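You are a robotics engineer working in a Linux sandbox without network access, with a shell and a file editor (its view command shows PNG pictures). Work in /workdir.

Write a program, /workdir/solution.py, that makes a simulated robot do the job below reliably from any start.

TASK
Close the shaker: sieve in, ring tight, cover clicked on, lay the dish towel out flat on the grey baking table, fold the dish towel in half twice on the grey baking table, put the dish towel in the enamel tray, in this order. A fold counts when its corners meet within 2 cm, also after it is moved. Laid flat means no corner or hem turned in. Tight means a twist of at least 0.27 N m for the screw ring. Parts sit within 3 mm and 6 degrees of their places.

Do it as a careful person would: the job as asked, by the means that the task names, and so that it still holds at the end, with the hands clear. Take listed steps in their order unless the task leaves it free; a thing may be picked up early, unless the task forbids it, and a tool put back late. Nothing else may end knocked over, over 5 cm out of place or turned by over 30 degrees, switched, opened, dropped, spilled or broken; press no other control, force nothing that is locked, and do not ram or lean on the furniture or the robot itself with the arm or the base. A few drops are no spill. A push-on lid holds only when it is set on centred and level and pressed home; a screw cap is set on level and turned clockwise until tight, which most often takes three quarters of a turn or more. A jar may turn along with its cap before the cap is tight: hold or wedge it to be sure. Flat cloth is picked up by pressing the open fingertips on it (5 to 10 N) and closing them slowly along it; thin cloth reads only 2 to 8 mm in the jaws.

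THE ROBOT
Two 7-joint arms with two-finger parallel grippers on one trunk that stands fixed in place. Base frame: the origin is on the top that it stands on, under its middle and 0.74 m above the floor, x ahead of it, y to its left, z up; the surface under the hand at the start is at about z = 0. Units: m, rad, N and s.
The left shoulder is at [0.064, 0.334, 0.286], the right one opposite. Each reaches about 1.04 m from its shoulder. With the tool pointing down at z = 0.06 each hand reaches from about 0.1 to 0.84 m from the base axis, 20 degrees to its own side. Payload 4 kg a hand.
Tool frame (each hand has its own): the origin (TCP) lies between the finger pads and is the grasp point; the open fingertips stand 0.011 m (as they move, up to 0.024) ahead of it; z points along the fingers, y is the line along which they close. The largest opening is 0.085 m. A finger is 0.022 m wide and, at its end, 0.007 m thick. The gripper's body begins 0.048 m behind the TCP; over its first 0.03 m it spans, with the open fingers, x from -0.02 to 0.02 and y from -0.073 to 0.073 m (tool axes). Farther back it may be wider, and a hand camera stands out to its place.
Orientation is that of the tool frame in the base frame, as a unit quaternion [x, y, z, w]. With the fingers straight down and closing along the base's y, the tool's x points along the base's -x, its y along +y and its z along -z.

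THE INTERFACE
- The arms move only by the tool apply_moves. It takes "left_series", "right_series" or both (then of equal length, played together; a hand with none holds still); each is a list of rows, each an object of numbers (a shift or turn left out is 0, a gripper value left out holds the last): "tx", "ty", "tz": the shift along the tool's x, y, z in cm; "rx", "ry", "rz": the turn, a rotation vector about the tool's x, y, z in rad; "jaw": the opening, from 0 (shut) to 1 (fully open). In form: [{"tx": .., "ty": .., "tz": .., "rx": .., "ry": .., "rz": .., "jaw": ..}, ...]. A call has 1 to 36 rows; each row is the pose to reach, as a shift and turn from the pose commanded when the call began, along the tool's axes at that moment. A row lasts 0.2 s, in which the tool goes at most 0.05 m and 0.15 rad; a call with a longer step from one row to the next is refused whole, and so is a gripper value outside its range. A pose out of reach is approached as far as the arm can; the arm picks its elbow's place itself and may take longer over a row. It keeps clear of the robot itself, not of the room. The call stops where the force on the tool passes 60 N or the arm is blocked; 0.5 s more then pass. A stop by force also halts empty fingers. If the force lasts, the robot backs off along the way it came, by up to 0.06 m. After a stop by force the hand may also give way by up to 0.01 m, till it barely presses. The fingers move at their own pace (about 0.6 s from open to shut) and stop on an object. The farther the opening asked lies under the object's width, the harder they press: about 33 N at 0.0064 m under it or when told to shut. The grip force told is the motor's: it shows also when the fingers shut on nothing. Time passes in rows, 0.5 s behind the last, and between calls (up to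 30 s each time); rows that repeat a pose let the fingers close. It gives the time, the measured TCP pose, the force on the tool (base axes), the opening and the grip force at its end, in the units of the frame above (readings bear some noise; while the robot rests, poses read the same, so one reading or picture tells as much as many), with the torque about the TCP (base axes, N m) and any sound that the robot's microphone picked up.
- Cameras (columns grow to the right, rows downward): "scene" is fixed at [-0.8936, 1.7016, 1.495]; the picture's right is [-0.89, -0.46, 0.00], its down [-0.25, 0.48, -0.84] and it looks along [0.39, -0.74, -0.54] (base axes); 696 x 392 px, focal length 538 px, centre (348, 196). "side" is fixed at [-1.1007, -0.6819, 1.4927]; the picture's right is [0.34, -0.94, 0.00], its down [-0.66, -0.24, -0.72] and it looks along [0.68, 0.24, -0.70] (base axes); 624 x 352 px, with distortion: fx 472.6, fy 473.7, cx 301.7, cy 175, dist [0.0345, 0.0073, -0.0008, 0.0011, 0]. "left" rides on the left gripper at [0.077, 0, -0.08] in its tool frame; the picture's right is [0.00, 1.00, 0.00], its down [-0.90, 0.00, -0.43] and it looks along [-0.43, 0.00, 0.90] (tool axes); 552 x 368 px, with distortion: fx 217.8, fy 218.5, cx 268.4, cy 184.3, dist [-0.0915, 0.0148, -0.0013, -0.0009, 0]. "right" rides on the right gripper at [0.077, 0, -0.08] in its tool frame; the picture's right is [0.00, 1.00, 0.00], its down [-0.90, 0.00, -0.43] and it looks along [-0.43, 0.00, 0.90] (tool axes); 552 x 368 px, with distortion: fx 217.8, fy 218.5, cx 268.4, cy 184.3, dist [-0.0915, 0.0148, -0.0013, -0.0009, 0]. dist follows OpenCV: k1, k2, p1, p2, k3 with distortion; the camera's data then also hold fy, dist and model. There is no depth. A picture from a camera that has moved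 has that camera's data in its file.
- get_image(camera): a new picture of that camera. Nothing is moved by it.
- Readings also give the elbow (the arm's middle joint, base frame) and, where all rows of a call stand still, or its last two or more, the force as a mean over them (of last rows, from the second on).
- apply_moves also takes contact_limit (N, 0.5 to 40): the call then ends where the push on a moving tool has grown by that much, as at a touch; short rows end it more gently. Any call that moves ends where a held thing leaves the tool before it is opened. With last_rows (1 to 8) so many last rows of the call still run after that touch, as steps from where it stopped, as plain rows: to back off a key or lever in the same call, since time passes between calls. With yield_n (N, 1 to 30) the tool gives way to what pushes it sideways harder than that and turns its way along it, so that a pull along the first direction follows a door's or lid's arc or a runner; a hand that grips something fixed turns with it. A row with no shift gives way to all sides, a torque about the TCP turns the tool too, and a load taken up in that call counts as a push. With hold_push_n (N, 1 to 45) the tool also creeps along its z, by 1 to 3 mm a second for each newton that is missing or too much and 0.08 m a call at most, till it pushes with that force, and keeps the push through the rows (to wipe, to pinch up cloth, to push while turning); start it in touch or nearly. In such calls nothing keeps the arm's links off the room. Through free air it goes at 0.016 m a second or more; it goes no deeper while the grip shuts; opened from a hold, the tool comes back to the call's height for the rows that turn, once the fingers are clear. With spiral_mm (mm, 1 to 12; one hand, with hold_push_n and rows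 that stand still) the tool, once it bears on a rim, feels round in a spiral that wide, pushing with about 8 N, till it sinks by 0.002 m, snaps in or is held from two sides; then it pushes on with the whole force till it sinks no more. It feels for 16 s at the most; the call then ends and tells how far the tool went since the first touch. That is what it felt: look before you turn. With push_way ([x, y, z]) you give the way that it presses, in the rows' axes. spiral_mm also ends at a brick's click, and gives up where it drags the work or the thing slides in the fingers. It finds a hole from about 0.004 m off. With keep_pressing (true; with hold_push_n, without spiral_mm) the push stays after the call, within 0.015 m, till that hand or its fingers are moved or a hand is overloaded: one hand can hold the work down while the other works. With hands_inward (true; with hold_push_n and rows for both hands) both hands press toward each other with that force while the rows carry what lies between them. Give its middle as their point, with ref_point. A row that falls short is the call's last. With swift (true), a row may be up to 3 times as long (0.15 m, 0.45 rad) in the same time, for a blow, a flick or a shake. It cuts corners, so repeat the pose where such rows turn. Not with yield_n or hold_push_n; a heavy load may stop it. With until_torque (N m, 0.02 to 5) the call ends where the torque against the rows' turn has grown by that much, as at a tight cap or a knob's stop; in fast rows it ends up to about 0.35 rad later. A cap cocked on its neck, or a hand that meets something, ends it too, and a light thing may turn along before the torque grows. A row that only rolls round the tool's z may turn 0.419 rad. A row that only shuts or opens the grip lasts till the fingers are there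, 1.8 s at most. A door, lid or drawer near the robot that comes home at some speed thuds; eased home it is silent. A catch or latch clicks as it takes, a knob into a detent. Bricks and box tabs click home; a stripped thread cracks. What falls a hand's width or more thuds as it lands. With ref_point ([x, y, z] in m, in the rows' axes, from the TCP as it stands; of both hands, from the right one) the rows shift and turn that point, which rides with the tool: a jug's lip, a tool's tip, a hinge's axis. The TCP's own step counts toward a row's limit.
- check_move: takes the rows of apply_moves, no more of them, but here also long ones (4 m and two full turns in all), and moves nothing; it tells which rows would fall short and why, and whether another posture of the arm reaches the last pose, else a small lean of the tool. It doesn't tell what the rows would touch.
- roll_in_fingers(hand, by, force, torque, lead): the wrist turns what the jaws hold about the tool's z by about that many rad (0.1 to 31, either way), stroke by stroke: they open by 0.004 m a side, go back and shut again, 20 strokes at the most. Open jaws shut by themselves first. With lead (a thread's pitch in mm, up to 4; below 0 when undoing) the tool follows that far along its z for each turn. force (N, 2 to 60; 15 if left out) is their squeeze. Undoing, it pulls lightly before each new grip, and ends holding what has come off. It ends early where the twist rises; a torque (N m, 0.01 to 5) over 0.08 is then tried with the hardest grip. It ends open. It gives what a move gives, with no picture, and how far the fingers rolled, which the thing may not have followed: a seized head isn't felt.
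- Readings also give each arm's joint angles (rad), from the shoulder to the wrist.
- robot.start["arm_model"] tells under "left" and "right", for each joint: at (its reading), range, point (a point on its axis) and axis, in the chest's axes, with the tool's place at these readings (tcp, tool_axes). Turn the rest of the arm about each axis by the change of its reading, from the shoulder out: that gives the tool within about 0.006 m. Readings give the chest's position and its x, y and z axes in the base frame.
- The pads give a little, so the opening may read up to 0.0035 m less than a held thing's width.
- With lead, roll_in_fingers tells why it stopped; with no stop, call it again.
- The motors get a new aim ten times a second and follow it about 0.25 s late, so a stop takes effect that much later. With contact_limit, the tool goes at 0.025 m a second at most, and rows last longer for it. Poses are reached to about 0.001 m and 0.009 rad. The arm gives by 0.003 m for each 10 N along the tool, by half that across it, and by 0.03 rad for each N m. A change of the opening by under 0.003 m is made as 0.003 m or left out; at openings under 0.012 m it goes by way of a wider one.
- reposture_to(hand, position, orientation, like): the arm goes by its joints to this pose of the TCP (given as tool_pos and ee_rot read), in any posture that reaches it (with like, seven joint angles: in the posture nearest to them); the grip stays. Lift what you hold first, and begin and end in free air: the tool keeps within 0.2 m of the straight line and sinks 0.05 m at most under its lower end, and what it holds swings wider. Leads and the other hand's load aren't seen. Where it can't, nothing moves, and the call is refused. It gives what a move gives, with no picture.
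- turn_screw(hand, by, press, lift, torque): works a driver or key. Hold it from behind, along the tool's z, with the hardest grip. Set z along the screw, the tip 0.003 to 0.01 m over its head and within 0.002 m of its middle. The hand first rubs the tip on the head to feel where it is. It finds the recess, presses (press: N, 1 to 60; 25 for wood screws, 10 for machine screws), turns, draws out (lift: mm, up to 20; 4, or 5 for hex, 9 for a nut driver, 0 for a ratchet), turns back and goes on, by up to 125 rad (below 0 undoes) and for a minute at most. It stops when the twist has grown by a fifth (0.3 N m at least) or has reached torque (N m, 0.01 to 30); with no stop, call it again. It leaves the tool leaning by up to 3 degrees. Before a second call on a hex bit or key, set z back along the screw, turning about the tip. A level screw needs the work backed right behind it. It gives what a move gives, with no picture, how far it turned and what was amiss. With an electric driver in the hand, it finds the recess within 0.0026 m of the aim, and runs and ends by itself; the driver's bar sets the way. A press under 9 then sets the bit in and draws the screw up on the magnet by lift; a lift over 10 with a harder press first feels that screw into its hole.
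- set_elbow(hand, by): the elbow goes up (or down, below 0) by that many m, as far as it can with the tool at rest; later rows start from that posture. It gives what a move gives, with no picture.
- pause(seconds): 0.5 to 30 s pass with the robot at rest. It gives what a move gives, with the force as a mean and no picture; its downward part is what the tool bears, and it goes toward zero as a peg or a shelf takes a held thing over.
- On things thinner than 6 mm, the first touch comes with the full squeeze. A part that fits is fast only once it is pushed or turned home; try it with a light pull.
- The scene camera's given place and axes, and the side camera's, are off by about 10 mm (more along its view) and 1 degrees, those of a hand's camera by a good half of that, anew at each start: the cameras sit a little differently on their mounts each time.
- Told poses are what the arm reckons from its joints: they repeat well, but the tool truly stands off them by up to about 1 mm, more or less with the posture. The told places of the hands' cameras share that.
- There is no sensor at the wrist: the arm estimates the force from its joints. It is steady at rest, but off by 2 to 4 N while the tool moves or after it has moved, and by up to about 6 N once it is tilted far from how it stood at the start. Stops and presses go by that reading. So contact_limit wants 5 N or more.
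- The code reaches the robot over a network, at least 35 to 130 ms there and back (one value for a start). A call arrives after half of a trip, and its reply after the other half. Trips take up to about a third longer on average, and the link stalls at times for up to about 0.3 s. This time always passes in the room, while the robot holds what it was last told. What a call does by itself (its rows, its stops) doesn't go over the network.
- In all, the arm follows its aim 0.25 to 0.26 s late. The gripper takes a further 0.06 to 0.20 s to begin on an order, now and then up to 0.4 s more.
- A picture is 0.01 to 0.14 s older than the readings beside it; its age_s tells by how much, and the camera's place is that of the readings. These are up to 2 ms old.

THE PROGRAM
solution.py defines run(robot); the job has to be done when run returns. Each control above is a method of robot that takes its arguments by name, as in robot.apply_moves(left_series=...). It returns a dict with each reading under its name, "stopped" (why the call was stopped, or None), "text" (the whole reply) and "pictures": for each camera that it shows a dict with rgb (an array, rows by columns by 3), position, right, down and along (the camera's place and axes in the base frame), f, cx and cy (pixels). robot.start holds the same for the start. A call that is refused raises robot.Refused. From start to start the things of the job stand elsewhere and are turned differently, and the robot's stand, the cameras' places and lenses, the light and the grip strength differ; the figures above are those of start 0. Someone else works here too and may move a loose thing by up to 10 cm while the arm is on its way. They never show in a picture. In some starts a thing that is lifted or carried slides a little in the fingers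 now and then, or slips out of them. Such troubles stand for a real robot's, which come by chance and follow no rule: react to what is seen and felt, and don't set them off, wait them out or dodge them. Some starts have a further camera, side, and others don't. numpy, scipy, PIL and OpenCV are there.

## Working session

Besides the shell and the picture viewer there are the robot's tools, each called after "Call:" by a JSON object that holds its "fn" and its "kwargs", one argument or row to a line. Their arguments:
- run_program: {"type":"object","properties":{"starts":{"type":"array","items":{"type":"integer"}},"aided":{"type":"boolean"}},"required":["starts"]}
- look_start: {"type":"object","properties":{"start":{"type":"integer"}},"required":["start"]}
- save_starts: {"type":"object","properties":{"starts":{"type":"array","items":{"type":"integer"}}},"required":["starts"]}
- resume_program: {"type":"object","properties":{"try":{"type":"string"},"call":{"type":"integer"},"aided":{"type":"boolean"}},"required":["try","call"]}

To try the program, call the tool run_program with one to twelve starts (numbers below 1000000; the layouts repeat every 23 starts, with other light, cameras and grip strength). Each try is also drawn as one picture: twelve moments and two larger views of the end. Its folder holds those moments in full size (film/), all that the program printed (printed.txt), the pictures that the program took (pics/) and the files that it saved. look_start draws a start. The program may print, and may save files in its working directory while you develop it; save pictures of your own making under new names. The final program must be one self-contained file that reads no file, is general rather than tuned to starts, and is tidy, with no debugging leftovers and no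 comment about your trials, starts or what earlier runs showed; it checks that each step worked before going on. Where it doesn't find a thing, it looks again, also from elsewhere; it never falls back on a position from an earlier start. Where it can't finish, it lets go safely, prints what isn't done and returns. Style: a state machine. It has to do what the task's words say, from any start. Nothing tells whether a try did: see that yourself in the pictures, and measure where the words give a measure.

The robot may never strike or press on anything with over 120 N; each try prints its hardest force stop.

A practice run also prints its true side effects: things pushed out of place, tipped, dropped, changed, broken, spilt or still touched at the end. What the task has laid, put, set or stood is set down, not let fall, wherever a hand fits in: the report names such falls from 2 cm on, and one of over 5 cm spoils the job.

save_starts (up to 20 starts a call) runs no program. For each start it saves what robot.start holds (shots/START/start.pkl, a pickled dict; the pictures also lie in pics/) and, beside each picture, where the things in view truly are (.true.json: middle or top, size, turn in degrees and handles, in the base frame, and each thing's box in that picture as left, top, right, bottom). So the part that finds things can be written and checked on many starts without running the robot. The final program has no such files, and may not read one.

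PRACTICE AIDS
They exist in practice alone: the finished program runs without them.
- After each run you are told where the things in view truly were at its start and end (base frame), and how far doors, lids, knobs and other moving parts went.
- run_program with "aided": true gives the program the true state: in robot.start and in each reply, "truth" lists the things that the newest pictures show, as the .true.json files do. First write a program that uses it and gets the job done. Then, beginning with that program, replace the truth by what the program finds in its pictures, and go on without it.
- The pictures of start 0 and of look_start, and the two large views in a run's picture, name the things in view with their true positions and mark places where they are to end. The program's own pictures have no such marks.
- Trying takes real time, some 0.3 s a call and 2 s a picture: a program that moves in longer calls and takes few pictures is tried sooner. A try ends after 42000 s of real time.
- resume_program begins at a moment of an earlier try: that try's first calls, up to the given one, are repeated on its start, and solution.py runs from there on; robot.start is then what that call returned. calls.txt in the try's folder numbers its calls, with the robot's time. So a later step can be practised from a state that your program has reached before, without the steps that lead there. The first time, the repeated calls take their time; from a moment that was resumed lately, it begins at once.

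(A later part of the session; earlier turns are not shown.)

```bash
cd /workdir; cat src/a_base.py; cat src/e_sight.py
```

```text
"""Close a shaker, then lay out, fold and put away a dish towel, with two arms and their hand cameras."""
import collections
import contextlib
import itertools
import math
import os, pickle, time  # DEV

import cv2
import numpy as np
from scipy.interpolate import CubicHermiteSpline
from scipy.ndimage import gaussian_filter1d, minimum_filter1d
from scipy.optimize import least_squares
from scipy.spatial.transform import Rotation as Rot

PI = math.pi
X, Y, Z = np.eye(3)
HANDS = ('left', 'right')
SIDE = {'left': 1, 'right': -1}
OTHER = {'left': 'right', 'right': 'left'}
SHOULDER = {h: np.array([0.06, 0.33 * SIDE[h], 0.286]) for h in HANDS}
OPEN = 0.085                    # widest opening of the jaws
LOOK_DOWN = 0.44                # pitch of a hand whose camera looks straight down
WALL_X, WALL_Y = 0.73, -0.925
CUPBOARD_X, CUPBOARD_Z = 0.405, 0.745
_log = []  # DEV
def say(*a):  # DEV
    if not _log: _log.append(open('log.txt', 'a', buffering=1))  # DEV
    print(*[np.round(x, 4).tolist() if isinstance(x, (np.ndarray, float)) else x for x in a], file=_log[0])  # DEV


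class Failed(Exception):
    """A step did not work out; the state machine decides what follows."""


class Parted(Failed):
    """A move ended because something that the fingers touched has left them."""


# ---------------------------------------------------------------- geometry

def vec(*values):
    return np.array(values, float)


def norm(v):
    return np.linalg.norm(v, axis=-1)


def unit(v):
    return np.asarray(v, float) / np.maximum(norm(v), 1e-12)[..., None]


def turned(rotvec):
    return Rot.from_rotvec(rotvec).as_matrix()


def at_height(p, z):
    return vec(p[0], p[1], z)


def heading(v):
    return math.atan2(v[1], v[0])


def wrapped(angle, period=2 * PI):
    return (angle + period / 2) % period - period / 2


def down(yaw, pitch=0.0):
    """Fingers down. At yaw pi the camera is on the +x side; pitch leans the fingers toward the camera."""
    return turned(Z * yaw) @ np.diag([-1.0, 1.0, -1.0]) @ turned(Y * pitch)


def inward(hand, pitch, swing=0.0):
    """Fingers leaning toward the other arm with the camera beneath; swing points them toward +x."""
    return down(PI + SIDE[hand] * (PI / 2 + swing), -pitch)


def tip_ahead(width):
    """How far the fingertips stand ahead of the TCP at an opening."""
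    return 0.011 + 0.013 * (1 - (width / OPEN) ** 2)


def to(position=None, axes=None, width=None):
    """One hand's part of a key pose; what is left out stays as it is."""
    return None if position is None else np.array(position, float), axes, width


def hand_spheres(position, axes, width):
    """Centres and radii of spheres that stand for the fingers, the gripper, its camera and the wrist."""
    tip, half = tip_ahead(width), width / 2
    finger = [(half + 0.0035, tip - 0.003, 0.003), (half + 0.005, tip - 0.016, 0.005),
              (half + 0.009, tip - 0.034, 0.008), (0.6 * half + 0.036, -0.06, 0.013)]
    balls = [(x * max(0.004, 0.011 - r), y * s, z, r) for y, z, r in finger for x in (-1, 1) for s in (-1, 1)]
    balls += [(0, 0, -0.075, 0.03), (0, 0, -0.11, 0.042), (0, 0, -0.2, 0.05), (0, 0, -0.31, 0.055),
              (0.077, 0, -0.085, 0.025), (0.06, 0, -0.17, 0.04)]
    balls = np.array(balls)
    return position + balls[:, :3] @ axes.T, balls[:, 3]


def room_clearance(position, axes):
    """Distance of a hand's body from the table, the walls and the cupboard."""
    centres, radii = hand_spheres(position, axes, 0.04)
    x, y, z = centres[-10:].T
    cupboard = np.hypot(np.maximum(CUPBOARD_X - x, 0), np.maximum(CUPBOARD_Z - z, 0))
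    return (np.min([cupboard, WALL_X - x, y - WALL_Y, z], axis=0) - radii[-10:]).min()


# ---------------------------------------------------------------- motion

class Chain:
    """Kinematics of one arm, used to choose plain elbow-up postures."""

    def __init__(self, start, hand):
        model, chest = start['arm_model'][hand], np.array(start['chest position'])
        self.at, self.range = np.array(model['at']), np.array(model['range'])
        self.points, self.axes = np.array(model['point']) + chest, unit(model['axis'])
        self.tcp = np.array(model['tcp']) + chest
        self.tool = Rot.from_matrix(np.array(model['tool_axes']).T).as_matrix()

    def forward(self, joints):
        axes, shift = np.eye(3), np.zeros(3)
        for point, step in zip(self.points, turned(self.axes * (joints - self.at)[:, None])):
            shift, axes = shift + axes @ (point - step @ point), axes @ step
        return axes @ self.tcp + shift, axes @ self.tool

    def posture(self, position, axes):
        def misfit(joints):
            p, r = self.forward(joints)
            return np.r_[(p - position) * 10, Rot.from_matrix(r.T @ axes).as_rotvec() * 3,
                         joints * [0, 0.002, 0.02, 0, 0.004, 0, 0.002]]

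        low, high = self.range[:, 0] + 0.05, self.range[:, 1] - 0.05
        low[5] = 0.05
        base = heading(position - self.points[0]) * self.axes[0][2]
        seeds = [np.clip([base, 0.5, 0, 1.6, 0, 1.0, roll], low + 0.01, high - 0.01) for roll in (0, 2, -2)]
        return min((least_squares(misfit, q, bounds=(low, high)) for q in seeds), key=lambda fit: fit.cost).x


class Arms:
    """Moves both hands through key poses given in the base frame, and keeps the newest readings."""

    def __init__(self, robot):
        self.robot, self.reading = robot, robot.start
        self.calls, self.truth = 0, robot.start.get('truth')  # DEV
        if 'arm_model' not in robot.start: robot.start['arm_model'] = pickle.load(open('/workdir/shots/0/start.pkl', 'rb'))['arm_model']; robot.start.setdefault('chest position', [0, 0, 0.2858])  # DEV
        self.chain = {h: Chain(robot.start, h) for h in HANDS}

    def place(self, hand):
        return np.array(self.reading[hand + '_tool_pos'])

    def axes(self, hand):
        return Rot.from_quat(self.reading[hand + '_ee_rot']).as_matrix()

    def width(self, hand):
        return self.reading[hand + '_gripper_width']

    def force(self, hand):
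        return np.array(self.reading[hand + '_force'])

    def call(self, control, **arguments):
        t0 = time.time(); self.calls += 1  # DEV
        try:
            reply = getattr(self.robot, control)(**arguments)
        except self.robot.Refused as refusal:
            say(self.calls, control, 'REFUSED', refusal)  # DEV
            raise Failed(f'{control} was refused: {refusal}') from None
        if 'left_tool_pos' in reply:
            self.reading = reply
            say(self.calls, control[:5], 't=%.1f(%d)' % (reply['time'], time.time() - t0), *['%s %s F%s w%.4f g%d' % (h[0], np.round(self.place(h), 4).tolist(), reply[h + '_force'], self.width(h), reply[h + '_gripper_force']) for h in HANDS if h + '_series' in arguments or arguments.get('hand') == h])  # DEV
            [say('    |', l[:200]) for l in reply['text'].split('\n') if not l.startswith(('time:', 'left_', 'right_', 'chest', 'left joints', 'right joints', 'stops so'))]  # DEV
        if control == 'check_move' and 'short' in reply['text']: say(self.calls, 'check', reply['text'][:150])  # DEV
        if reply.get('truth'): self.truth = reply['truth']  # DEV
        return reply

    def series(self, hand, poses):
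        """Rows for apply_moves that lead through these poses."""
        origin, frame = self.place(hand), self.axes(hand)
        rows = []
        for position, axes, width in poses:
            change = np.r_[frame.T @ (position - origin) * 100, Rot.from_matrix(frame.T @ axes).as_rotvec()]
            rows.append(dict(zip(('tx', 'ty', 'tz', 'rx', 'ry', 'rz'), change.tolist())))
            if width is not None:
                rows[-1]['jaw'] = float(np.clip(width / OPEN, 0, 1))
        return rows

    def path(self, keys, step, soft):
        """One pose per row and hand. Corners are rounded over `soft` rows, else the ends are eased."""
        hands = [h for h in HANDS if any(h in key for key in keys)]
        now = {h: (self.place(h), self.axes(h)) for h in hands}
        poses = {h: [] for h in hands}
        for index, key in enumerate(keys):
            legs, count = {}, key.get('rows', 1)
            for h in hands:
                (p, r), (q, s, width) = now[h], key.get(h, to())
                now[h] = q, s = p if q is None else q, r if s is None else s
                legs[h] = p, r, q - p, Rot.from_matrix(r.T @ s).as_rotvec(), width
                count = max(count, math.ceil(max(norm(q - p) / step, norm(legs[h][3]) / 0.135)))
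            shares = [1.0] * count
            if not soft and count >= 3 and index == len(keys) - 1:
                shares[-1:] = [0.7, 0.3]
            if not soft and count >= 3 and index == 0:
                shares[:1] = [0.3, 0.7]
            for u in np.cumsum(shares) / sum(shares):
                for h, (p, r, shift, turn, width) in legs.items():
                    poses[h].append((p + shift * u, r @ turned(turn * u), width))
        for h in hands if soft else ():
            padded = [(self.place(h), self.axes(h), None)] * (soft - 1) + poses[h] + poses[h][-1:] * (soft - 1)
            windows = [padded[i:i + soft] for i in range(len(padded) - soft + 1)]
            poses[h] = [(np.mean([p for p, _, _ in w], axis=0),
                         Rot.from_matrix([r for _, r, _ in w]).mean().as_matrix(), w[0][2]) for w in windows]
        return poses

    def go(self, *keys, step=0.046, soft=0, **options):
        """Move through key poses, each a dict of hand: to(...), with 'rows' for its least duration."""
        poses = self.path(keys, step, soft)
        for h, rows in poses.items():
            least = min(0.008, room_clearance(self.place(h), self.axes(h)) - 0.002)
            if min(room_clearance(p, r) for p, r, _ in rows) < least:
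                raise Failed(f'the {h} hand would come too near the furniture')
        count = len(next(iter(poses.values())))
        size = math.ceil(count / math.ceil(count / 36))
        for first in range(0, count, size):
            rows = {h + '_series': self.series(h, poses[h][first:first + size]) for h in poses}
            reply = self.call('apply_moves', **rows, **options)
            if 'out of reach' in reply['text']:
                raise Failed('a pose was out of reach')
            if reply['stopped'] and 'as was asked' not in reply['text']:
                raise (Parted if 'left the tool' in reply['text'] else Failed)(reply['stopped'])
            if reply['stopped']:
                break
        return reply

    def move(self, hand, *keys, **options):
        return self.go(*[{hand: key} for key in keys], **options)

    def grip(self, hand, width, rows=2):
        return self.go({hand: to(width=width), 'rows': rows})

    def leave(self, key, **options):
        """Move to one key pose with fingers that are not meant to keep what they touch."""
        for _ in range(3):
            try:
                return self.go(key, **options)
            except Parted:
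                pass
        return self.go(key, **options)

    def settle(self, hand, position, axes):
        """Take out what is left of the arm's following error."""
        if norm((self.place(hand) - position)[:2]) > 0.0005:
            self.go({hand: to(position, axes), 'rows': 2})

    def feel(self, hand, shift, limit=6):
        """Move slowly until the hand or its load touches something; tells whether it did."""
        return bool(self.move(hand, to(self.place(hand) + shift), step=0.004, contact_limit=limit)['stopped'])

    def reaches(self, hand, *keys):
        poses = self.path([{hand: key} for key in keys], 1.0, 0)[hand]
        if min(room_clearance(p, r) for p, r, _ in poses) < 0.008:
            return False
        poses = poses[::-1][::math.ceil(len(poses) / 12)][::-1] if len(poses) > 36 else poses
        return 'fall short' not in self.call('check_move', **{hand + '_series': self.series(hand, poses)})['text']

    def reposture(self, hand, position, axes):
        position = np.array(position, float)
        self.call('reposture_to', hand=hand, position=position.tolist(),
                  orientation=Rot.from_matrix(axes).as_quat().tolist(),
                  like=self.chain[hand].posture(position, axes).tolist())

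    def travel(self, hand, position, axes, width=None):
        """Go through free air: straight if the arm can, else by its joints."""
        if self.reaches(hand, to(position, axes, width)):
            self.move(hand, to(position, axes, width))
        else:
            self.reposture(hand, position, axes)
            if width is not None:
                self.grip(hand, width)



# ---------------------------------------------------------------- seeing the towel and the tray

LONG, SHORT = 0.49, 0.337       # the towel's sides
CHECK = 0.035                   # from one of its stripes to the next
Tip = collections.namedtuple('Tip', 'place out angle')
Corner = collections.namedtuple('Corner', 'crease height lack')


def disc(radius):
    return cv2.getStructuringElement(cv2.MORPH_ELLIPSE, (2 * radius + 1,) * 2)


def skew(corners):
    """How far a four-sided shape leans: the shift of its second end, toward the robot, against the first."""
    sides = np.roll(corners, -1, axis=0) - corners
    return (sides[0] - sides[2]) @ unit(sides[1] - sides[3]) / 2


def dye(view):
    """How much of the towel's red each pixel shows; wood and enamel, which are yellow too, show none."""
    return view.redness - np.maximum(view.yellowness, 0) * 0.8


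class Plan:
    """Views joined into a map of a level plane, with a pixel to the millimetre (rows along x, columns along y)."""

    def __init__(self, views, centre, reach, solids=(), height=0.002):
        self.origin = vec(centre[0] - reach[0], centre[1] - reach[1], height)
        cells = np.moveaxis(np.mgrid[:int(2000 * reach[0]), :int(2000 * reach[1])], 0, -1)
        points = self.world(cells)
        self.dye, self.level, self.yellow, best = (np.zeros(cells.shape[:2], np.float32) for _ in range(4))
        for view in views:
            coarse = view.project(self.world(np.moveaxis(np.mgrid[1.5:len(cells):4, 1.5:cells.shape[1]:4], 0, -1)))
            pixels = cv2.resize(coarse.astype(np.float32), None, fx=4, fy=4)[:len(cells), :cells.shape[1]]
            pixels = np.pad(pixels, [(0, n - m) for n, m in zip(cells.shape, pixels.shape)], 'edge')
            sharpness = (sample(view.clear(solids, 4), pixels) > 0.99) * (view.place[2] - height) / norm(points - view.place) ** 3
            better = sharpness > best
            for target, image in ((self.dye, dye(view)), (self.level, view.level), (self.yellow, view.yellowness)):
                target[better] = sample(image, pixels)[better]
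            best = np.maximum(best, sharpness)
        self.seen = best > 0

    def world(self, cells):
        return self.origin + np.concatenate([cells * 0.001, np.zeros(np.shape(cells)[:-1] + (1,))], axis=-1)

    def at(self, image, points):
        return sample(image.astype(np.float32), (points - self.origin)[..., 1::-1] * 1000)

    def grain(self, points, way):
        """How well the checks round these points run along and across a direction, from -1 to 1."""
        smooth = cv2.GaussianBlur(self.dye, (0, 0), 1.5)
        slope = (cv2.Sobel(smooth, -1, 0, 1) + 1j * cv2.Sobel(smooth, -1, 1, 0)) * np.exp(-1j * heading(way))
        power = np.abs(slope) ** 2 * cv2.erode(self.seen.astype(np.uint8), disc(5))
        fit, misfit = (self.at(cv2.blur(power * wave(4 * np.angle(slope)), (36, 36)), points) for wave in (np.cos, np.sin))
        return fit / (np.hypot(fit, misfit) + 1e-3)

    def section(self, place, across, inside):
        """Across a strip of the towel that begins at a place: the offsets of its middle and of the nearest pale stripe."""
        offsets, depths = np.arange(-0.2, 0.2, 0.0005), np.arange(0.008, 0.05, 0.001)
        points = place + offsets[:, None, None] * across + depths[:, None] * inside
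        seen = self.at(self.seen, points)
        profile = (self.at(self.dye, points) * seen).sum(axis=1) / np.maximum(seen.sum(axis=1), 1)
        dyed, bell = offsets[profile > 0.12], np.cos(np.clip(offsets / CHECK, -1, 1) * PI / 2) ** 2
        if not len(dyed) or abs(np.ptp(dyed) - SHORT) > 0.03:
            raise Failed("the towel's width is not in view")
        say('WIDTH', mm(dyed[[0, -1]]))  # DEV
        return (dyed[0] + dyed[-1]) / 2, np.angle(-(profile * bell) @ np.exp(2j * PI * offsets / CHECK)) * CHECK / (2 * PI)

    def towel(self):
        """The cells that the towel covers: its checks, with the pale stripes between them closed."""
        dyed = self.dye > np.maximum(0.1, 0.45 * cv2.dilate(self.dye, disc(3)))
        dyed = cv2.morphologyEx(dyed.astype(np.uint8), cv2.MORPH_OPEN, np.ones((3, 3)))
        dyed &= cv2.dilate((self.dye > 0.45).astype(np.uint8), disc(16))
        patches = blobs(cv2.morphologyEx(dyed, cv2.MORPH_CLOSE, disc(9)), 6000)
        if not patches:
            raise Failed('the towel is not in view')
        return patches[0]


class Outline:
    """The edge of the towel on a plan, as points in order round it."""

    def __init__(self, plan):
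        self.plan, self.mask = plan, plan.towel()
        cells = max(cv2.findContours(self.mask.astype(np.uint8), cv2.RETR_EXTERNAL, cv2.CHAIN_APPROX_NONE)[0], key=len)
        self.area, cells = cv2.contourArea(cells) * 1e-6, cells[:, 0, ::-1]
        self.points = plan.world(cells) * [1, 1, 0]
        self.true = cv2.erode(plan.seen.astype(np.uint8), disc(4), borderValue=0)[tuple(cells.T)] > 0
        self.centre = plan.world(np.argwhere(self.mask).mean(axis=0)) * [1, 1, 0]

    def line(self, start, end):
        """The straight piece of edge near a stretch: a point on it, and its direction."""
        along = unit(end - start)
        offsets = self.points[self.true] - start
        near = (0 < offsets @ along) & (offsets @ along < norm(end - start)) & (np.abs(offsets @ np.cross(Z, along)) < 0.02)
        if near.sum() < 25:
            raise Failed("the towel's edge is not in view")
        dx, dy, x, y = cv2.fitLine((offsets[near, :2] * 1000).astype(np.float32), cv2.DIST_L1, 0, 0.01, 0.01).ravel()
        return start + vec(x, y, 0) / 1000, vec(dx, dy, 0) * np.sign(vec(dx, dy, 0) @ along)

    def corner(self, tip, first, second, stretch):
        """Where the edges that leave a tip in about these directions meet, as judged from a stretch of them."""
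        for _ in range(2):
            (p, first), (q, second) = (self.line(tip + way * stretch[0], tip + way * stretch[1]) for way in (first, second))
            if abs(first @ second) > 0.9:
                raise Failed('the towel has no corner there')
            tip = p + first * np.linalg.solve(np.c_[first[:2], -second[:2]], (q - p)[:2])[0]
        return tip

    def tips(self):
        """Where the outline comes to a point: the place, the way it points and its angle."""
        ring, found = gaussian_filter1d(self.points, 3, axis=0, mode='wrap'), []
        back, ahead = (unit(np.roll(ring, shift, axis=0) - ring) for shift in (26, -26))
        angles, out = np.arccos(np.clip((back * ahead).sum(axis=1), -1, 1)), -unit(back + ahead)
        convex = self.plan.at(self.mask, ring - out * 0.01) > self.plan.at(self.mask, ring + out * 0.01)
        angles[~convex | ~minimum_filter1d(self.true, 21, mode='wrap')] = PI
        for i in np.flatnonzero((angles == minimum_filter1d(angles, 51, mode='wrap')) & (angles < 2.5)):
            found.append(Tip(self.points[i], out[i], angles[i]))
        return found

    def long_hem(self, usable=bool):
        """The two tips that are likeliest to be the ends of an uncovered long hem; None if there are none."""
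        found = []
        for first, second in itertools.combinations(filter(usable, self.tips()), 2):
            way, length = second.place - first.place, norm(second.place - first.place)
            if LONG - 0.075 < length < LONG + 0.025:
                line, inside = first.place + np.linspace(0.08, 0.92, 16)[:, None] * way, unit(np.cross(Z, way))
                inside *= np.sign(inside @ (self.centre - first.place))
                straight = self.plan.grain(line + inside * 0.028, way).mean()
                bare = 1 - self.plan.at(self.mask, line - inside * 0.02).mean()
                blunt = sum(max(0, tip.angle - 1.75) for tip in (first, second))
                found.append((straight + 0.5 * bare - blunt - 6 * abs(length - LONG), first, second))
                say('hem', first.place, second.place, 'len %.3f straight %.2f bare %.2f blunt %.2f -> %.2f' % (length, straight, bare, blunt, found[-1][0]))  # DEV
        score, *ends = max(found, key=lambda hem: hem[0], default=[0])
        return ends if score > 0.25 else None

    def corners(self, stretch):
        """The corners of a four-sided towel, anticlockwise, beginning with a long side that runs toward +y or +x."""
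        centre, size, angle = cv2.minAreaRect((self.points[:, :2] * 1000).astype(np.float32))
        along = turned(Z * (math.radians(angle) + PI / 2 * (size[1] > size[0])))[:, 0]
        along *= np.sign(along @ (0.5, 1, 0))
        across = np.cross(Z, along)
        return np.array([self.corner((vec(*centre, 0) + along * a * max(size) / 2 + across * b * min(size) / 2) / 1000,
                                     -along * a, -across * b, stretch) for a, b in ((-1, -1), (1, -1), (1, 1), (-1, 1))])

    def bluntness(self, corners):
        return np.array([norm(self.points - corner).min() for corner in corners])

    def rectangle(self, long, short, slack, stretch=(0.022, 0.11)):
        """The corners, if the towel is a straight-sided rectangle of this size within the slack; else None."""
        try:
            corners = self.corners(stretch)
        except Failed:
            return None
        sides = np.roll(corners, -1, axis=0) - corners
        points = self.points[self.true & (norm(self.points[:, None] - corners).min(axis=1) > 0.05)]
        bulge = np.abs(np.einsum('psk,sk->ps', points[:, None] - corners, unit(np.cross(Z, sides)))).min(axis=1).max()
        say('RECT', mm(corners[:, :2]), 'sides', mm(norm(sides)), 'bulge', mm(bulge), 'skew', mm(skew(corners)), 'blunt', mm(self.bluntness(corners)))  # DEV
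        return corners if max(*np.abs(norm(sides) - (long, short) * 2), bulge, abs(skew(corners)) / 2) < slack else None

    def middle(self, start, end):
        """The point of the edge halfway between two corners."""
        halfway = (start + end) / 2
        point, along = self.line(halfway - unit(end - start) * 0.07, halfway + unit(end - start) * 0.07)
        return point + along * ((halfway - point) @ along)


def nose(view, corner, out, solids):
    """From a close view of a corner: how far the cloth reaches out there, and how much it lacks of filling a right angle."""
    ahead, aside = np.mgrid[-0.06:0.03:0.0005, -0.06:0.06:0.0005]
    pixels = view.project(corner + Z * 0.001 + ahead[..., None] * out + aside[..., None] * np.cross(Z, out))
    seen = sample(view.clear(solids), pixels) > 0.99
    near = cv2.dilate((sample(dye(view), pixels) > 0.4).astype(np.uint8), disc(24)) > 0
    warmth = sample(view.redness + view.yellowness, pixels)
    if (seen & ~near).any():
        warmth -= np.median(warmth[seen & ~near])
    cloth = (warmth > np.maximum(0.1, 0.4 * cv2.dilate(warmth, disc(3)))) & near & seen
    cloth = cv2.morphologyEx(cloth.astype(np.uint8), cv2.MORPH_OPEN, disc(2))
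    for patch in blobs(cv2.morphologyEx(cloth, cv2.MORPH_CLOSE, disc(10))):
        reach = ahead[patch].max()
        end = patch & (ahead > reach - 0.016)
        return reach, ((ahead + aside)[end].max() + (ahead - aside)[end].max()) / 2 - reach
    raise Failed("the towel's corner is not in view")


class Tray:
    """The enamel tray, found as a rectangle of its size that is creamier than the table."""

    HALF, RIM = vec(0.155, 0.125), 0.028

    def __init__(self, views):
        plan, cell = Plan(views, (0.2, -0.62), (0.264, 0.3), height=self.RIM), 3
        cream = np.clip((cv2.blur(plan.yellow, (5, 5)) - np.percentile(plan.yellow[plan.seen], 40)) / 0.025 - 1, -1, 1)
        votes = (cream * (plan.seen & ~cv2.dilate((plan.dye > 0.15).astype(np.uint8), disc(12)).astype(bool)))[::cell, ::cell]
        grid, fits = np.moveaxis(np.mgrid[-80:81, -80:81], 0, -1) * cell * 0.001, []
        for yaw in np.radians(np.arange(-90, 90, 2)):
            beyond = (np.abs(grid @ turned(Z * yaw)[:2, :2]) - self.HALF).max(axis=-1)
            band = (np.clip(-beyond / 0.002, -1, 1) * (np.abs(beyond) < 0.03)).astype(np.float32)
            score = cv2.filter2D(votes, -1, band, borderType=cv2.BORDER_CONSTANT) / np.abs(band).sum()
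            fits.append((score.max(), yaw, np.array(np.unravel_index(score.argmax(), score.shape))))
        score, yaw, place = max(fits, key=lambda fit: fit[0])
        self.centre, self.axes = plan.world(place * cell) * [1, 1, 0], turned(Z * yaw)
        say('TRAY', self.centre, round(math.degrees(yaw)), float(score))  # DEV
        if score < 0.45:
            raise Failed('the tray is not in view')

    def beyond(self, points):
        """How far points lie outside the rim (below 0: inside)."""
        return (np.abs((points - self.centre) @ self.axes)[..., :2] - self.HALF).max(axis=-1)


def red_patch(view, solids=()):
    """Where the towel lies as one view shows it, as points of the table; None if it does not show."""
    red = cv2.morphologyEx(((dye(view) > 0.45) * view.clear(solids)).astype(np.uint8), cv2.MORPH_OPEN, np.ones((2, 2)))
    for patch in blobs(cv2.morphologyEx(red, cv2.MORPH_CLOSE, disc(6)), 300)[:2]:
        points = view.on_plane(pixels_of(patch), 0.02) * [1, 1, 0]
        x, y, _ = np.median(points, axis=0)
        if -0.07 < x < WALL_X and WALL_Y < y < 0.47:
            return points
    return None
```

```bash
cd /workdir/runs; for n in 200 203 204 207 209; do echo "== $n"; grep -E "^(CORNER|BEND|STATE (spread|untangle|smooth|wipe|first)|FAILED)" 101_start$n/log.txt | sed -E "s/STATE //; s/ call [0-9]+//; s/CORNER //; s/\[[-0-9]+, [-0-9]+\] reach //; s/'true'//; s/[\(\)',]//g; s/left/L/g; s/right/R/g; s/height/h/; s/lack/k/" | tr '\n' ';' | sed -E 's/;(spread|untangle|smooth|wipe|first)/\n\1/g'; echo; done; cat /workdir/dev/ff.py | head -30
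```

```text
== 200
untangle t 67.2
spread t 138.2
smooth t 171.7;L [0 -6] k 7.7 h 8 true c1 d 4 z 9;R [10 3] k 1.8 h 10 true c0 d -2 z 17;BEND {L: 0.0017 R: 0.0017};L [-3 -8] k 13.2 h 7 true c1 d 7 z 1;R [9 5] k 7.0 h 6 true c0 d -7 z 8;BEND {L: 0.0019 R: 0.0};L [-4 -8] k 14.3 h 6 true c1 d 10 z 1;BEND {L: 0.0017};L [-2 -8] k 14.5 h 9 true c1 d 9 z 1;L [4 -3] k 3.8 h 8 true c2 d 1 z 9;R [2 3] k 1.8 h -1 true c3 d -4 z 1;BEND {L: 0.0012};L [1 -1] k 5.3 h 2 true c2 d -1 z 3
spread t 241.8
spread t 265.5
smooth t 289.9;L [-19 -20] k 17.0 h 1 true c1 d 19 z 1;R [1 0] k 8.2 h 2 true c0 d -1 z 7;BEND {L: 0.0019};L [-14 -14] k 17.0 h 0 true c1 d 17 z 1;BEND {L: 0.0019};L [-8 -9] k 25.2 h 1 true c1 d 24 z 1;BEND {L: 0.0019};L [6 0] k 28.0 h 9 true c1 d 14 z 1;L [-2 -3] k 4.0 h 1 true c2 d 1 z 1;R [-32 -30] k 4.0 h -1 true c3 d 29 z 1;BEND {R: 0.0}
spread t 352.6
wipe t 380.6
smooth t 390.2;L [-5 -5] k 5.8 h -1 true c2 d 4 z 7;R [-9 -16] k 19.2 h 9 true c3 d 26 z 18;BEND {R: 0.0017};R [-1 -2] k 3.0 h 1 true c3 d 2 z 3;L [1 -13] k 15.8 h 16 true c1 d 13 z 19;R [0 0] k 7.2 h 0 true c0 d -3 z 1;BEND {L: 0.0024};L [1 -12] k 27.0 h 15 true c1 d 13 z 18;BEND {L: 0.0024};L [-2 -14] k 30.5 h 14 true c1 d 13 z 16
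spread t 440.6
wipe t 468.7
smooth t 486.3;L [-23 -25] k 25.0 h 4 true c1 d 38 z 1;R [1 1] k 7.3 h 0 true c0 d -3 z 4;BEND {L: 0.0019};L [-22 -22] k 25.5 h 2 true c1 d 36 z 1;BEND {L: 0.0019};L [-18 -20] k 25.5 h 2 true c1 d 33 z 1;BEND {L: 0.0019};L [-15 -16] k 25.0 h 2 true c1 d 30 z 1;L [5 4] k 1.3 h 1 true c2 d -5 z 1;R [-20 -30] k 25.0 h 10 true c3 d 27 z 13;BEND {R: 0.0017};R [-15 -14] k 4.2 h -1 true c3 d 12 z 1;BEND {R: 0.0}
spread t 559.1;
== 203
untangle t 70.6
untangle t 153.4
untangle t 222.7
spread t 320.0
spread t 358.8
smooth t 396.0;L [-7 -12] k 17.0 h 8 true c1 d 24 z 15;R [5 -1] k 6.7 h 8 true c0 d 1 z 11;BEND {L: 0.0014 R: 0.0014};L [2 -3] k 5.0 h 8 true c1 d 4 z 10;R [6 3] k 7.0 h 4 true c0 d -4 z 6;BEND {L: 0.0011};L [5 -3] k 4.5 h 11 true c1 d 4 z 12;BEND {L: 0.0014};L [4 3] k 4.0 h 1 true c1 d -4 z 1;L [-4 -5] k 4.7 h 1 true c2 d 3 z 1;R [-18 -17] k 13.5 h -2 true c3 d 29 z 1;BEND {R: 0.0007};R [-16 -16] k 20.3 h 1 true c3 d 30 z 1;BEND {R: 0.0022}
wipe t 472.4
smooth t 482.3;L [-2 -2] k 3.3 h 0 true c1 d 1 z 1;R [-1 -3] k 7.0 h 3 true c0 d 1 z 5;L [1 0] k 4.8 h 1 true c2 d -1 z 1;R [-18 -23] k 26.8 h 5 true c3 d 36 z 1;BEND {R: 0.0022}
spread t 503.6
smooth t 533.6;L [0 -2] k 4.5 h 4 true c2 d 2 z 5;R [-15 -22] k 23.2 h 8 true c3 d 35 z 14;BEND {R: 0.0014};R [-4 -8] k 15.0 h 5 true c3 d 13 z 11;BEND {R: 0.0014};R [3 -1] k 6.2 h 5 true c3 d 1 z 7;L [-5 -10] k 13.7 h 6 true c1 d 14 z 11;R [6 4] k 5.8 h 2 true c0 d -7 z 4;BEND {L: 0.0011};L [-1 -1] k 3.7 h 1 true c1 d 0 z 1;
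== 204
untangle t 67.3
spread t 142.7;FAILED spread a pose was out of reach
spread t 185.7
spread t 224.3
smooth t 260.4;L [2 3] k 0.8 h -1 true c2 d -3 z 1;R [-10 -8] k 9.0 h -2 true c3 d 9 z 1;L [-16 -24] k 28.3 h 8 true c1 d 42 z 1;R [3 5] k 5.3 h -2 true c0 d -8 z 1;BEND {L: 0.0019};L [-14 -23] k 29.5 h 10 true c1 d 41 z 1;BEND {L: 0.0019};L [-13 -23] k 30.5 h 11 true c1 d 41 z 1
wipe t 303.7
smooth t 313.4;L [4 4] k 1.0 h 0 true c2 d -3 z 1;R [-9 -8] k 8.2 h -2 true c3 d 8 z 1;L [-18 -21] k 27.3 h 3 true c1 d 44 z 5;R [4 6] k 5.0 h -2 true c0 d -9 z 1;BEND {L: 0.0016};L [-16 -18] k 24.8 h 3 true c1 d 47 z 1;BEND {L: 0.0019};L [3 -8] k 24.7 h 12 true c1 d 12 z 1;BEND {L: 0.0026};L [9 2] k 39.8 h 8 true c1 d 7 z 1
spread t 365.9
wipe t 401.1
smooth t 411.2;L [0 -16] k 20.7 h 20 true c1 d 17 z 23;R [1 2] k 5.5 h -1 true c0 d -7 z 1;BEND {L: 0.0016};L [-6 -6] k 5.5 h -1 true c1 d 7 z 1;L [6 7] k 3.0 h -1 true c2 d -6 z 1;R [-2 -7] k 7.2 h 5 true c3 d 7 z 9;BEND {R: 0.0013};R [2 -4] k 6.2 h 7 true c3 d 4 z 10;BEND {R: 0.0016};R [5 7] k 17.0 h -2 true c3 d -7 z 1;BEND {R: 0.0019};R [20 20] k 19.0 h 0 true c3 d -20 z 1
spread t 500.3
smooth t 531.8;L [2 3] k 2.8 h -1 true c2 d -1 z 1;R [-8 -15] k 13.0 h 10 true c3 d 15 z 13;BEND {R: 0.0016};R [-8 -7] k 3.3 h -2 true c3 d 6 z 1;L [1 -4] k 13.0 h 7 true c1 d 11 z 13;R [5 5] k 8.3 h 1 true c0 d -6 z 6;BEND {L: 0.0013};L [3 4] k 2.8 h -2 true c1 d -3 z 1;
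== 207
untangle t 70.2
spread t 153.5
spread t 179.8
spread t 204.8
smooth t 238.7;L [-3 -3] k 3.5 h 0 true c2 d 5 z 1;R [1 -20] k 19.8 h 23 true c3 d 20 z 27;BEND {R: 0.0023};R [-8 -23] k 31.5 h 18 true c3 d 26 z 24;L [-12 -14] k 5.7 h 2 true c1 d 16 z 6;R [6 4] k 6.8 h 2 true c0 d -7 z 3;BEND {L: 0.0}
wipe t 271.8
spread t 288.2
wipe t 327.2
smooth t 337.8;L [-1 -4] k 12.5 h 3 true c1 d 11 z 11;R [3 0] k 7.5 h 4 true c0 d -3 z 7;BEND {L: 0.0013};L [6 5] k 2.8 h 1 true c1 d -3 z 4;L [4 -9] k 9.5 h 14 true c2 d 12 z 18;R [-27 -26] k 26.0 h -1 true c3 d 54 z 1;BEND {L: 0.002 R: 0.0};L [10 4] k 6.7 h 7 true c2 d -2 z 9;BEND {L: 0.0017};L [22 12] k 5.5 h 10 true c2 d -10 z 13;BEND {L: 0.0017};L [30 30] k 6.2 h 0 true c2 d -28 z 8
spread t 426.0
wipe t 455.9
smooth t 472.0;L [-4 -4] k 5.5 h -1 true c2 d 5 z 1;R [-24 -25] k 27.0 h 1 true c3 d 41 z 22;BEND {R: 0.0017};R [14 1] k 6.0 h 16 true c3 d 1 z 21;BEND {R: 0.0017};R [-6 -5] k 1.8 h -1 true c3 d 4 z 1;L [-32 -34] k 13.3 h 3 true c1 d 42 z 12;R [4 4] k 6.5 h 0 true c0 d -6 z 1;BEND {L: 0.0013};L [-22 -24] k 2.3 h 2 true c1 d 25 z 4;BEND {L: 0.0}
spread t 535.7
wipe t 573.3;
== 209
untangle t 70.2
untangle t 143.8
spread t 252.8
spread t 279.4
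smooth t 311.6;L [-3 -3] k 2.3 h 0 true c2 d 2 z 2;R [5 -2] k 6.3 h 9 true c3 d 1 z 12;BEND {R: 0.0012};R [4 1] k 2.8 h 4 true c3 d -2 z 6;L [-1 -16] k 24.3 h 15 true c1 d 12 z 18;R [0 -8] k 7.0 h 8 true c0 d 6 z 11;BEND {L: 0.0016 R: 0.002};L [4 -4] k 3.7 h 8 true c1 d 1 z 10;R [12 0] k 16.3 h 12 true c0 d 1 z 1;BEND {L: 0.0016 R: 0.0016};L [1 -3] k 10.5 h 5 true c1 d 0 z 1;R [22 3] k 21.5 h 18 true c0 d -1 z 4;BEND {L: 0.0016 R: 0.002};L [8 0] k 13.8 h 9 true c1 d -3 z 1;R [27 5] k 26.0 h 19 true c0 d -1 z 4
spread t 384.4
smooth t 410.2;L [-4 -10] k 13.0 h 8 true c1 d 10 z 12;R [-2 -11] k 12.0 h 12 true c0 d 10 z 16;BEND {L: 0.002 R: 0.0016};L [1 -4] k 15.5 h 6 true c1 d 2 z 9;R [6 -2] k 9.0 h 11 true c0 d -1 z 14;BEND {L: 0.002 R: 0.0016};L [11 6] k 14.3 h 7 true c1 d -7 z 10;R [3 1] k 8.0 h 4 true c0 d -4 z 6;BEND {L: 0.002};L [20 16] k 13.8 h 6 true c1 d -16 z 10;L [-3 -5] k 1.0 h 2 true c2 d 2 z 4;R [-35 -44] k 25.2 h 10 true c3 d 41 z 12
spread t 474.3
spread t 510.6;FAILED spread the fingers did not get the R layers
smooth t 531.8;L [-5 -5] k 4.8 h -1 true c2 d 3 z 1;R [-20 -22] k 17.0 h 3 true c3 d 20 z 5;BEND {R: 0.002};R [-8 -9] k 17.8 h 1 true c3 d 8 z 3;BEND {R: 0.0016};R [4 3] k 16.2 h 1 true c3 d -4 z 3;BEND {R: 0.002};R [16 16] k 18.0 h 1 true c3 d -17 z 3;L [-34 -41] k 18.2 h 8 true c1 d 37 z 12;R [-3 -3] k 7.5 h -1 true c0 d 1 z 1;
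import sys,re,numpy as np
def P(l): return np.array([[int(v) for v in p.split()] for p in re.findall(r'\(([-\d ]+)\)',l)])
for d in sys.argv[1:]:
    L=open(d+'/log.txt').read().split('\n'); st=0; sk=None;c=None
    for l in L:
        if l.startswith('RECT') and st==0: sk=(sk[-1:] if sk else [])+[int(re.search(r'skew (-?\d+)',l).group(1))]
        if l.startswith('GAPS') and 'unseen' not in l:
            tag=l.split()[1]; q=P(l)
            if st==0 and tag=='survey': c=q
            elif st:
                if tag=='apex': o+=' apex s far %d near %d dz %d %d'%(q[U[0],0]-q[Lw[0],0],q[U[1],0]-q[Lw[1],0],q[U[0],2]-q[Lw[0],2],q[U[1],2]-q[Lw[1],2])
                if tag=='survey': print(o,' end s far %d near %d  dy %d %d'%(q[U[0],0]-q[Lw[0],0],q[U[1],0]-q[Lw[1],0],q[U[0],1]-q[Lw[0],1],q[U[1],1]-q[Lw[1],1])); st=0
        if l.startswith('STATE first fold') and c is not None:
            st=1; fr,fl,nl,nr=[int(np.argmax(c@v)) for v in((1,-1,0),(1,1,0),(-1,1,0),(-1,-1,0))]
            k=c[[fr,fl,nl,nr]].astype(float); s=np.roll(k,-1,0)-k; u=s[1]-s[3]; u/=np.linalg.norm(u)
            o='%s fr=c%d fl=c%d seen skew %s true %d z %s'%(d[5:],fr,fl,sk,(s[0]-s[2])@u/2,c[[fr,fl,nl,nr],2].tolist()); U=(fr,nr); Lw=(fl,nl)
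        if l.startswith('FAILED'): st=0
```

```bash
cd /workdir/runs; cat ../dev/diff.py | head -30; python3 ../dev/ff.py 101_start2*; for n in 201 202 206 208 210 211 205; do echo "== $n"; awk '/STATE second fold/{f=1} f' 101_start$n/log.txt | grep -E "^(STATE|GAPS (survey|closed|towed)|RECT|CENTRED|FAILED|INSIDE)" | cut -c1-150 | sed -E 's/ call [0-9]+//' | head -14; done
```

```text
import sys,re,numpy as np
for d in sys.argv[1:]:
    L=open(d+'/log.txt').read().split('\n'); last=None; on=False; out=[]
    for l in L:
        m=re.match(r'GAPS (\w+) (\(.*\)) 01',l)
        if m: c=np.array([[int(v) for v in p.split()] for p in re.findall(r'\(([-\d ]+)\)',m.group(2))]); tag=m.group(1)
        if l.startswith('CENTRED'):
            on=True; c0=last; far=np.argsort(-c0[:,0]); 
            up=[i for i in range(4) if i in ((0,3) if c0[[0,3],2].sum()>c0[[1,2],2].sum() else (1,2))]
            FU=[i for i in far[:2] if i in up][0]; FL=[i for i in far[:2] if i not in up][0]; NU=[i for i in far[2:] if i in up][0]; NL=[i for i in far[2:] if i not in up][0]
            out.append('\n%s init short far %d near %d |'%(d[5:],c0[FL,0]-c0[FU,0],c0[NU,0]-c0[NL,0]))
        elif m and on:
            if tag in('shut','closed','level','down'): out.append('%s far %d near %d (moved %d %d)|'%(tag,c[FL,0]-c[FU,0],c[NU,0]-c[NL,0],c0[FU,0]-c[FU,0],c[NU,0]-c0[NU,0]))
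            elif tag=='apex': out.append('apex far %d near %d, inner %d|'%(c[FU,2]-c[FL,2],c[NU,2]-c[NL,2],c[NL,2]-c[FL,2]))
            elif tag in('landed','survey'):
                out.append('%s far %d near %d, inner %d|'%(tag,c[FL,1]-c[FU,1],c[NL,1]-c[NU,1],c[FL,1]-c[NL,1])); on=tag!='survey'
        if m: last=c
    print(' '.join(out),end='')
print()
tart201 fr=c0 fl=c1 seen skew [4, 6] true 18 z [6, 1, 3, 1] apex s far 13 near 12 dz -8 2  end s far 7 near 10  dy -2 -3
tart202 fr=c3 fl=c2 seen skew [-3, -3] true -4 z [8, 3, 1, 8] apex s far -12 near -7 dz 7 0  end s far -5 near -3  dy 2 -2
tart205 fr=c3 fl=c2 seen skew [-1, -1] true -4 z [6, 1, 2, 1] apex s far -9 near -3 dz 5 -4  end s far -4 near 3  dy 1 -4
tart206 fr=c0 fl=c1 seen skew [2, 2] true 12 z [2, 2, 4, 1] apex s far 10 near 8 dz -4 5  end s far 5 near 8  dy -5 -2
tart208 fr=c0 fl=c1 seen skew [4, 1] true 4 z [6, 1, 1, 1] apex s far 7 near 10 dz 1 0  end s far 5 near 7  dy -2 -3
tart210 fr=c3 fl=c2 seen skew [-1, 1] true -6 z [5, 1, 7, 8] apex s far -10 near -9 dz 4 -8  end s far -4 near -1  dy -2 -7
tart210 fr=c3 fl=c2 seen skew [0, -3] true -15 z [1, 1, 7, 5] apex s far -11 near -7 dz 6 -9  end s far -7 near -1  dy 2 -11
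tart211 fr=c0 fl=c1 seen skew [3, 2] true 10 z [1, 3, 6, 1] apex s far 11 near 15 dz 1 -2  end s far 6 near 15  dy 0 -4
== 201
STATE second fold t 357.9
CENTRED [[454, 144, 0], [451, -101, 0]] [2.5, 3.3, -1.0, 2.8]
GAPS closed (601 -97 17) (596 -95 13) (297 -96 2) (307 -99 2) 01:6 32:10 03:294 12:299 02:304 13:289 0.45
STATE find tray t 392.0
STATE inspect quarter t 396.0
GAPS survey (560 72 23) (553 75 21) (561 78 1) (562 67 1) 01:7 32:11 03:22 12:21 02:22 13:23 0.26
RECT [[341, -114], [573, -90], [563, 80], [314, 53]] sides [234, 170, 250, 169] bulge 5 skew 0 blunt [1, 2, 6, 7]
STATE put away t 400.8
GAPS towed (196 -524 37) (194 -523 35) (197 -517 27) (203 -514 14) 01:2 32:14 03:26 12:10 02:12 13:24 0.25
STATE inspect tray t 419.1
GAPS survey (196 -524 37) (194 -523 35) (197 -517 27) (203 -514 14) 01:2 32:14 03:26 12:10 02:12 13:24 0.26
RECT [[119, -793], [300, -638], [196, -503], [12, -670]] sides [238, 171, 249, 163] bulge 6 skew 9 blunt [5, 1, 9, 1]
INSIDE 0.0009 True
== 202
STATE second fold t 394.9
CENTRED [[454, 144, 0], [446, -102, 0]] [1.0, -3.6, -1.0, -4.8]
GAPS closed (317 -111 9) (296 -95 5) (603 -106 1) (598 -104 10) 01:26 32:10 03:281 12:307 02:286 13:302 0.46
STATE find tray t 426.9
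STATE inspect quarter t 430.7
GAPS survey (569 57 1) (546 85 1) (546 91 8) (554 74 16) 01:36 32:20 03:27 12:9 02:41 13:20 0.27
RECT [[327, -115], [571, -91], [562, 93], [308, 56]] sides [245, 184, 256, 171] bulge 6 skew 11 blunt [4, 14, 14, 12]
STATE put away t 435.5
GAPS towed (228 -464 5) (198 -441 6) (195 -439 21) (206 -457 22) 01:37 32:21 03:28 12:15 02:44 13:24 0.25
STATE inspect tray t 451.0
GAPS survey (228 -464 5) (199 -441 6) (195 -439 21) (207 -456 22) 01:37 32:20 03:28 12:15 02:44 13:23 0.26
RECT [[-8, -636], [238, -622], [203, -423], [-39, -492]] sides [247, 202, 253, 148] bulge 16 skew -5 blunt [11, 15, 14, 2]
INSIDE 0.0219 False
FAILED inspect tray the towel does not lie inside the tray
== 206
STATE second fold t 546.1
CENTRED [[451, 140, 0], [450, -99, 0]] [3.3, 4.2, 0.5, 4.3]
GAPS closed (600 -97 11) (597 -92 1) (300 -101 1) (315 -105 5) 01:11 32:16 03:285 12:297 02:300 13:282 0.45
STATE find tray t 572.5
STATE inspect quarter t 576.4
GAPS survey (550 72 14) (541 77 6) (547 79 6) (558 60 5) 01:13 32:21 03:17 12:6 02:11 13:24 0.27
RECT [[327, -116], [565, -90], [557, 75], [303, 43]] sides [240, 165, 255, 161] bulge 7 skew 5 blunt [1, 3, 10, 8]
STATE put away t 581.0
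GAPS towed (262 -559 19) (258 -550 13) (263 -548 9) (277 -567 12) 01:11 32:23 03:18 12:6 02:14 13:25 0.25
STATE inspect tray t 595.2
GAPS survey (263 -559 19) (259 -550 13) (263 -548 9) (277 -567 12) 01:11 32:23 03:17 12:6 02:14 13:24 0.27
RECT [[53, -749], [291, -723], [274, -547], [17, -589]] sides [239, 176, 261, 163] bulge 5 skew -4 blunt [2, 5, 11, 2]
INSIDE -0.0087 True
== 208
STATE second fold t 520.3
CENTRED [[452, 141, 0], [451, -102, 0]] [1.0, 0.7, -0.2, 2.9]
GAPS closed (606 -102 8) (604 -99 2) (295 -94 1) (302 -98 1) 01:6 32:8 03:304 12:309 02:311 13:302 0.46
STATE find tray t 548.3
STATE inspect quarter t 552.3
GAPS survey (550 77 14) (546 84 6) (546 84 4) (554 67 4) 01:11 32:18 03:14 12:2 02:12 13:18 0.27
RECT [[328, -114], [567, -92], [548, 82], [299, 50]] sides [240, 176, 251, 166] bulge 5 skew -7 blunt [3, 3, 4, 5]
STATE put away t 557.0
GAPS towed (253 -462 18) (259 -448 15) (261 -448 10) (270 -465 11) 01:15 32:19 03:18 12:5 02:18 13:20 0.25
STATE inspect tray t 573.9
GAPS survey (253 -462 19) (260 -448 15) (261 -448 10) (270 -465 11) 01:16 32:19 03:19 12:5 02:18 13:20 0.27
RECT [[41, -642], [278, -629], [268, -451], [16, -479]] sides [237, 178, 253, 165] bulge 5 skew -5 blunt [3, 9, 7, 1]
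INSIDE 0.0047 True
== 210
STATE second fold t 288.2
CENTRED [[455, 144, 0], [450, -102, 0]] [-1.2, -6.0, -1.2, -6.6]
GAPS closed (307 -103 16) (307 -97 1) (619 -97 2) (606 -101 7) 01:16 32:14 03:299 12:312 02:312 13:299 0.47
FAILED second fold the fingers did not get the right layers
STATE inspect half t 311.4
GAPS survey (298 -99 16) (299 -93 1) (623 -94 2) (610 -99 7) 01:16 32:14 03:312 12:324 02:325 13:311 0.48
RECT [[289, -97], [623, -99], [613, 145], [304, 145]] sides [334, 244, 309, 243] bulge 8 skew 3 blunt [10, 5, 2, 2]
GAPS survey (298 -99 16) (299 -93 1) (623 -94 2) (610 -99 7) 01:16 32:14 03:312 12:324 02:325 13:311 0.48
RECT [[288, -97], [623, -100], [613, 145], [304, 145]] sides [335, 245, 309, 243] bulge 8 skew 2 blunt [12, 6, 2, 2]
FAILED inspect half the corners do not meet
STATE inspect t 321.2
GAPS survey (298 -99 16) (299 -93 1) (623 -94 2) (610 -99 7) 01:16 32:14 03:312 12:324 02:325 13:311 0.48
RECT [[288, -102], [621, -101], [616, 140], [304, 138]] sides [333, 241, 312, 241] bulge 6 skew 8 blunt [12, 6, 1, 2]
STATE untangle t 322.4
== 211
STATE second fold t 244.9
CENTRED [[455, 142, 0], [452, -100, 0]] [3.3, 5.6, 0.5, -2.2]
GAPS closed (608 -102 2) (604 -102 1) (306 -101 1) (326 -104 3) 01:4 32:20 03:282 12:298 02:302 13:278 0.45
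FAILED second fold the fingers did not get the right layers
STATE inspect half t 268.0
GAPS survey (610 -101 2) (606 -102 1) (293 -98 1) (313 -102 3) 01:4 32:20 03:297 12:313 02:317 13:293 0.46
RECT [[296, -104], [609, -106], [608, 143], [301, 145]] sides [313, 249, 307, 248] bulge 10 skew 0 blunt [5, 6, 3, 4]
GAPS survey (610 -101 2) (606 -102 1) (293 -98 1) (313 -102 3) 01:4 32:20 03:297 12:313 02:317 13:293 0.46
RECT [[296, -103], [608, -107], [608, 143], [300, 145]] sides [312, 250, 308, 248] bulge 11 skew 0 blunt [5, 7, 2, 4]
FAILED inspect half the corners do not meet
STATE inspect t 277.9
GAPS survey (610 -101 2) (606 -102 1) (293 -98 1) (313 -102 3) 01:4 32:20 03:297 12:313 02:317 13:293 0.46
RECT [[292, -96], [611, -102], [611, 134], [295, 140]] sides [318, 236, 316, 236] bulge 6 skew -4 blunt [3, 7, 2, 4]
STATE untangle t 279.2
== 205
STATE second fold t 642.3
CENTRED [[453, 143, 0], [450, -103, 0]] [-2.7, -7.3, -2.0, -4.0]
GAPS closed (301 -102 1) (295 -97 1) (606 -105 1) (603 -103 8) 01:7 32:7 03:302 12:311 02:305 13:308 0.46
FAILED second fold the fingers did not get the right layers
STATE inspect half t 665.4
GAPS survey (293 -100 1) (288 -95 1) (610 -104 1) (606 -102 8) 01:7 32:8 03:313 12:322 02:317 13:318 0.47
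RECT [[293, -98], [607, -104], [612, 142], [297, 145]] sides [314, 246, 315, 243] bulge 5 skew 2 blunt [4, 1, 2, 3]
GAPS survey (293 -100 1) (288 -95 1) (610 -104 1) (606 -102 8) 01:7 32:8 03:313 12:322 02:317 13:318 0.47
RECT [[292, -99], [606, -104], [612, 142], [296, 145]] sides [315, 246, 316, 244] bulge 5 skew 3 blunt [4, 2, 2, 3]
FAILED inspect half the corners do not meet
STATE inspect t 675.1
```

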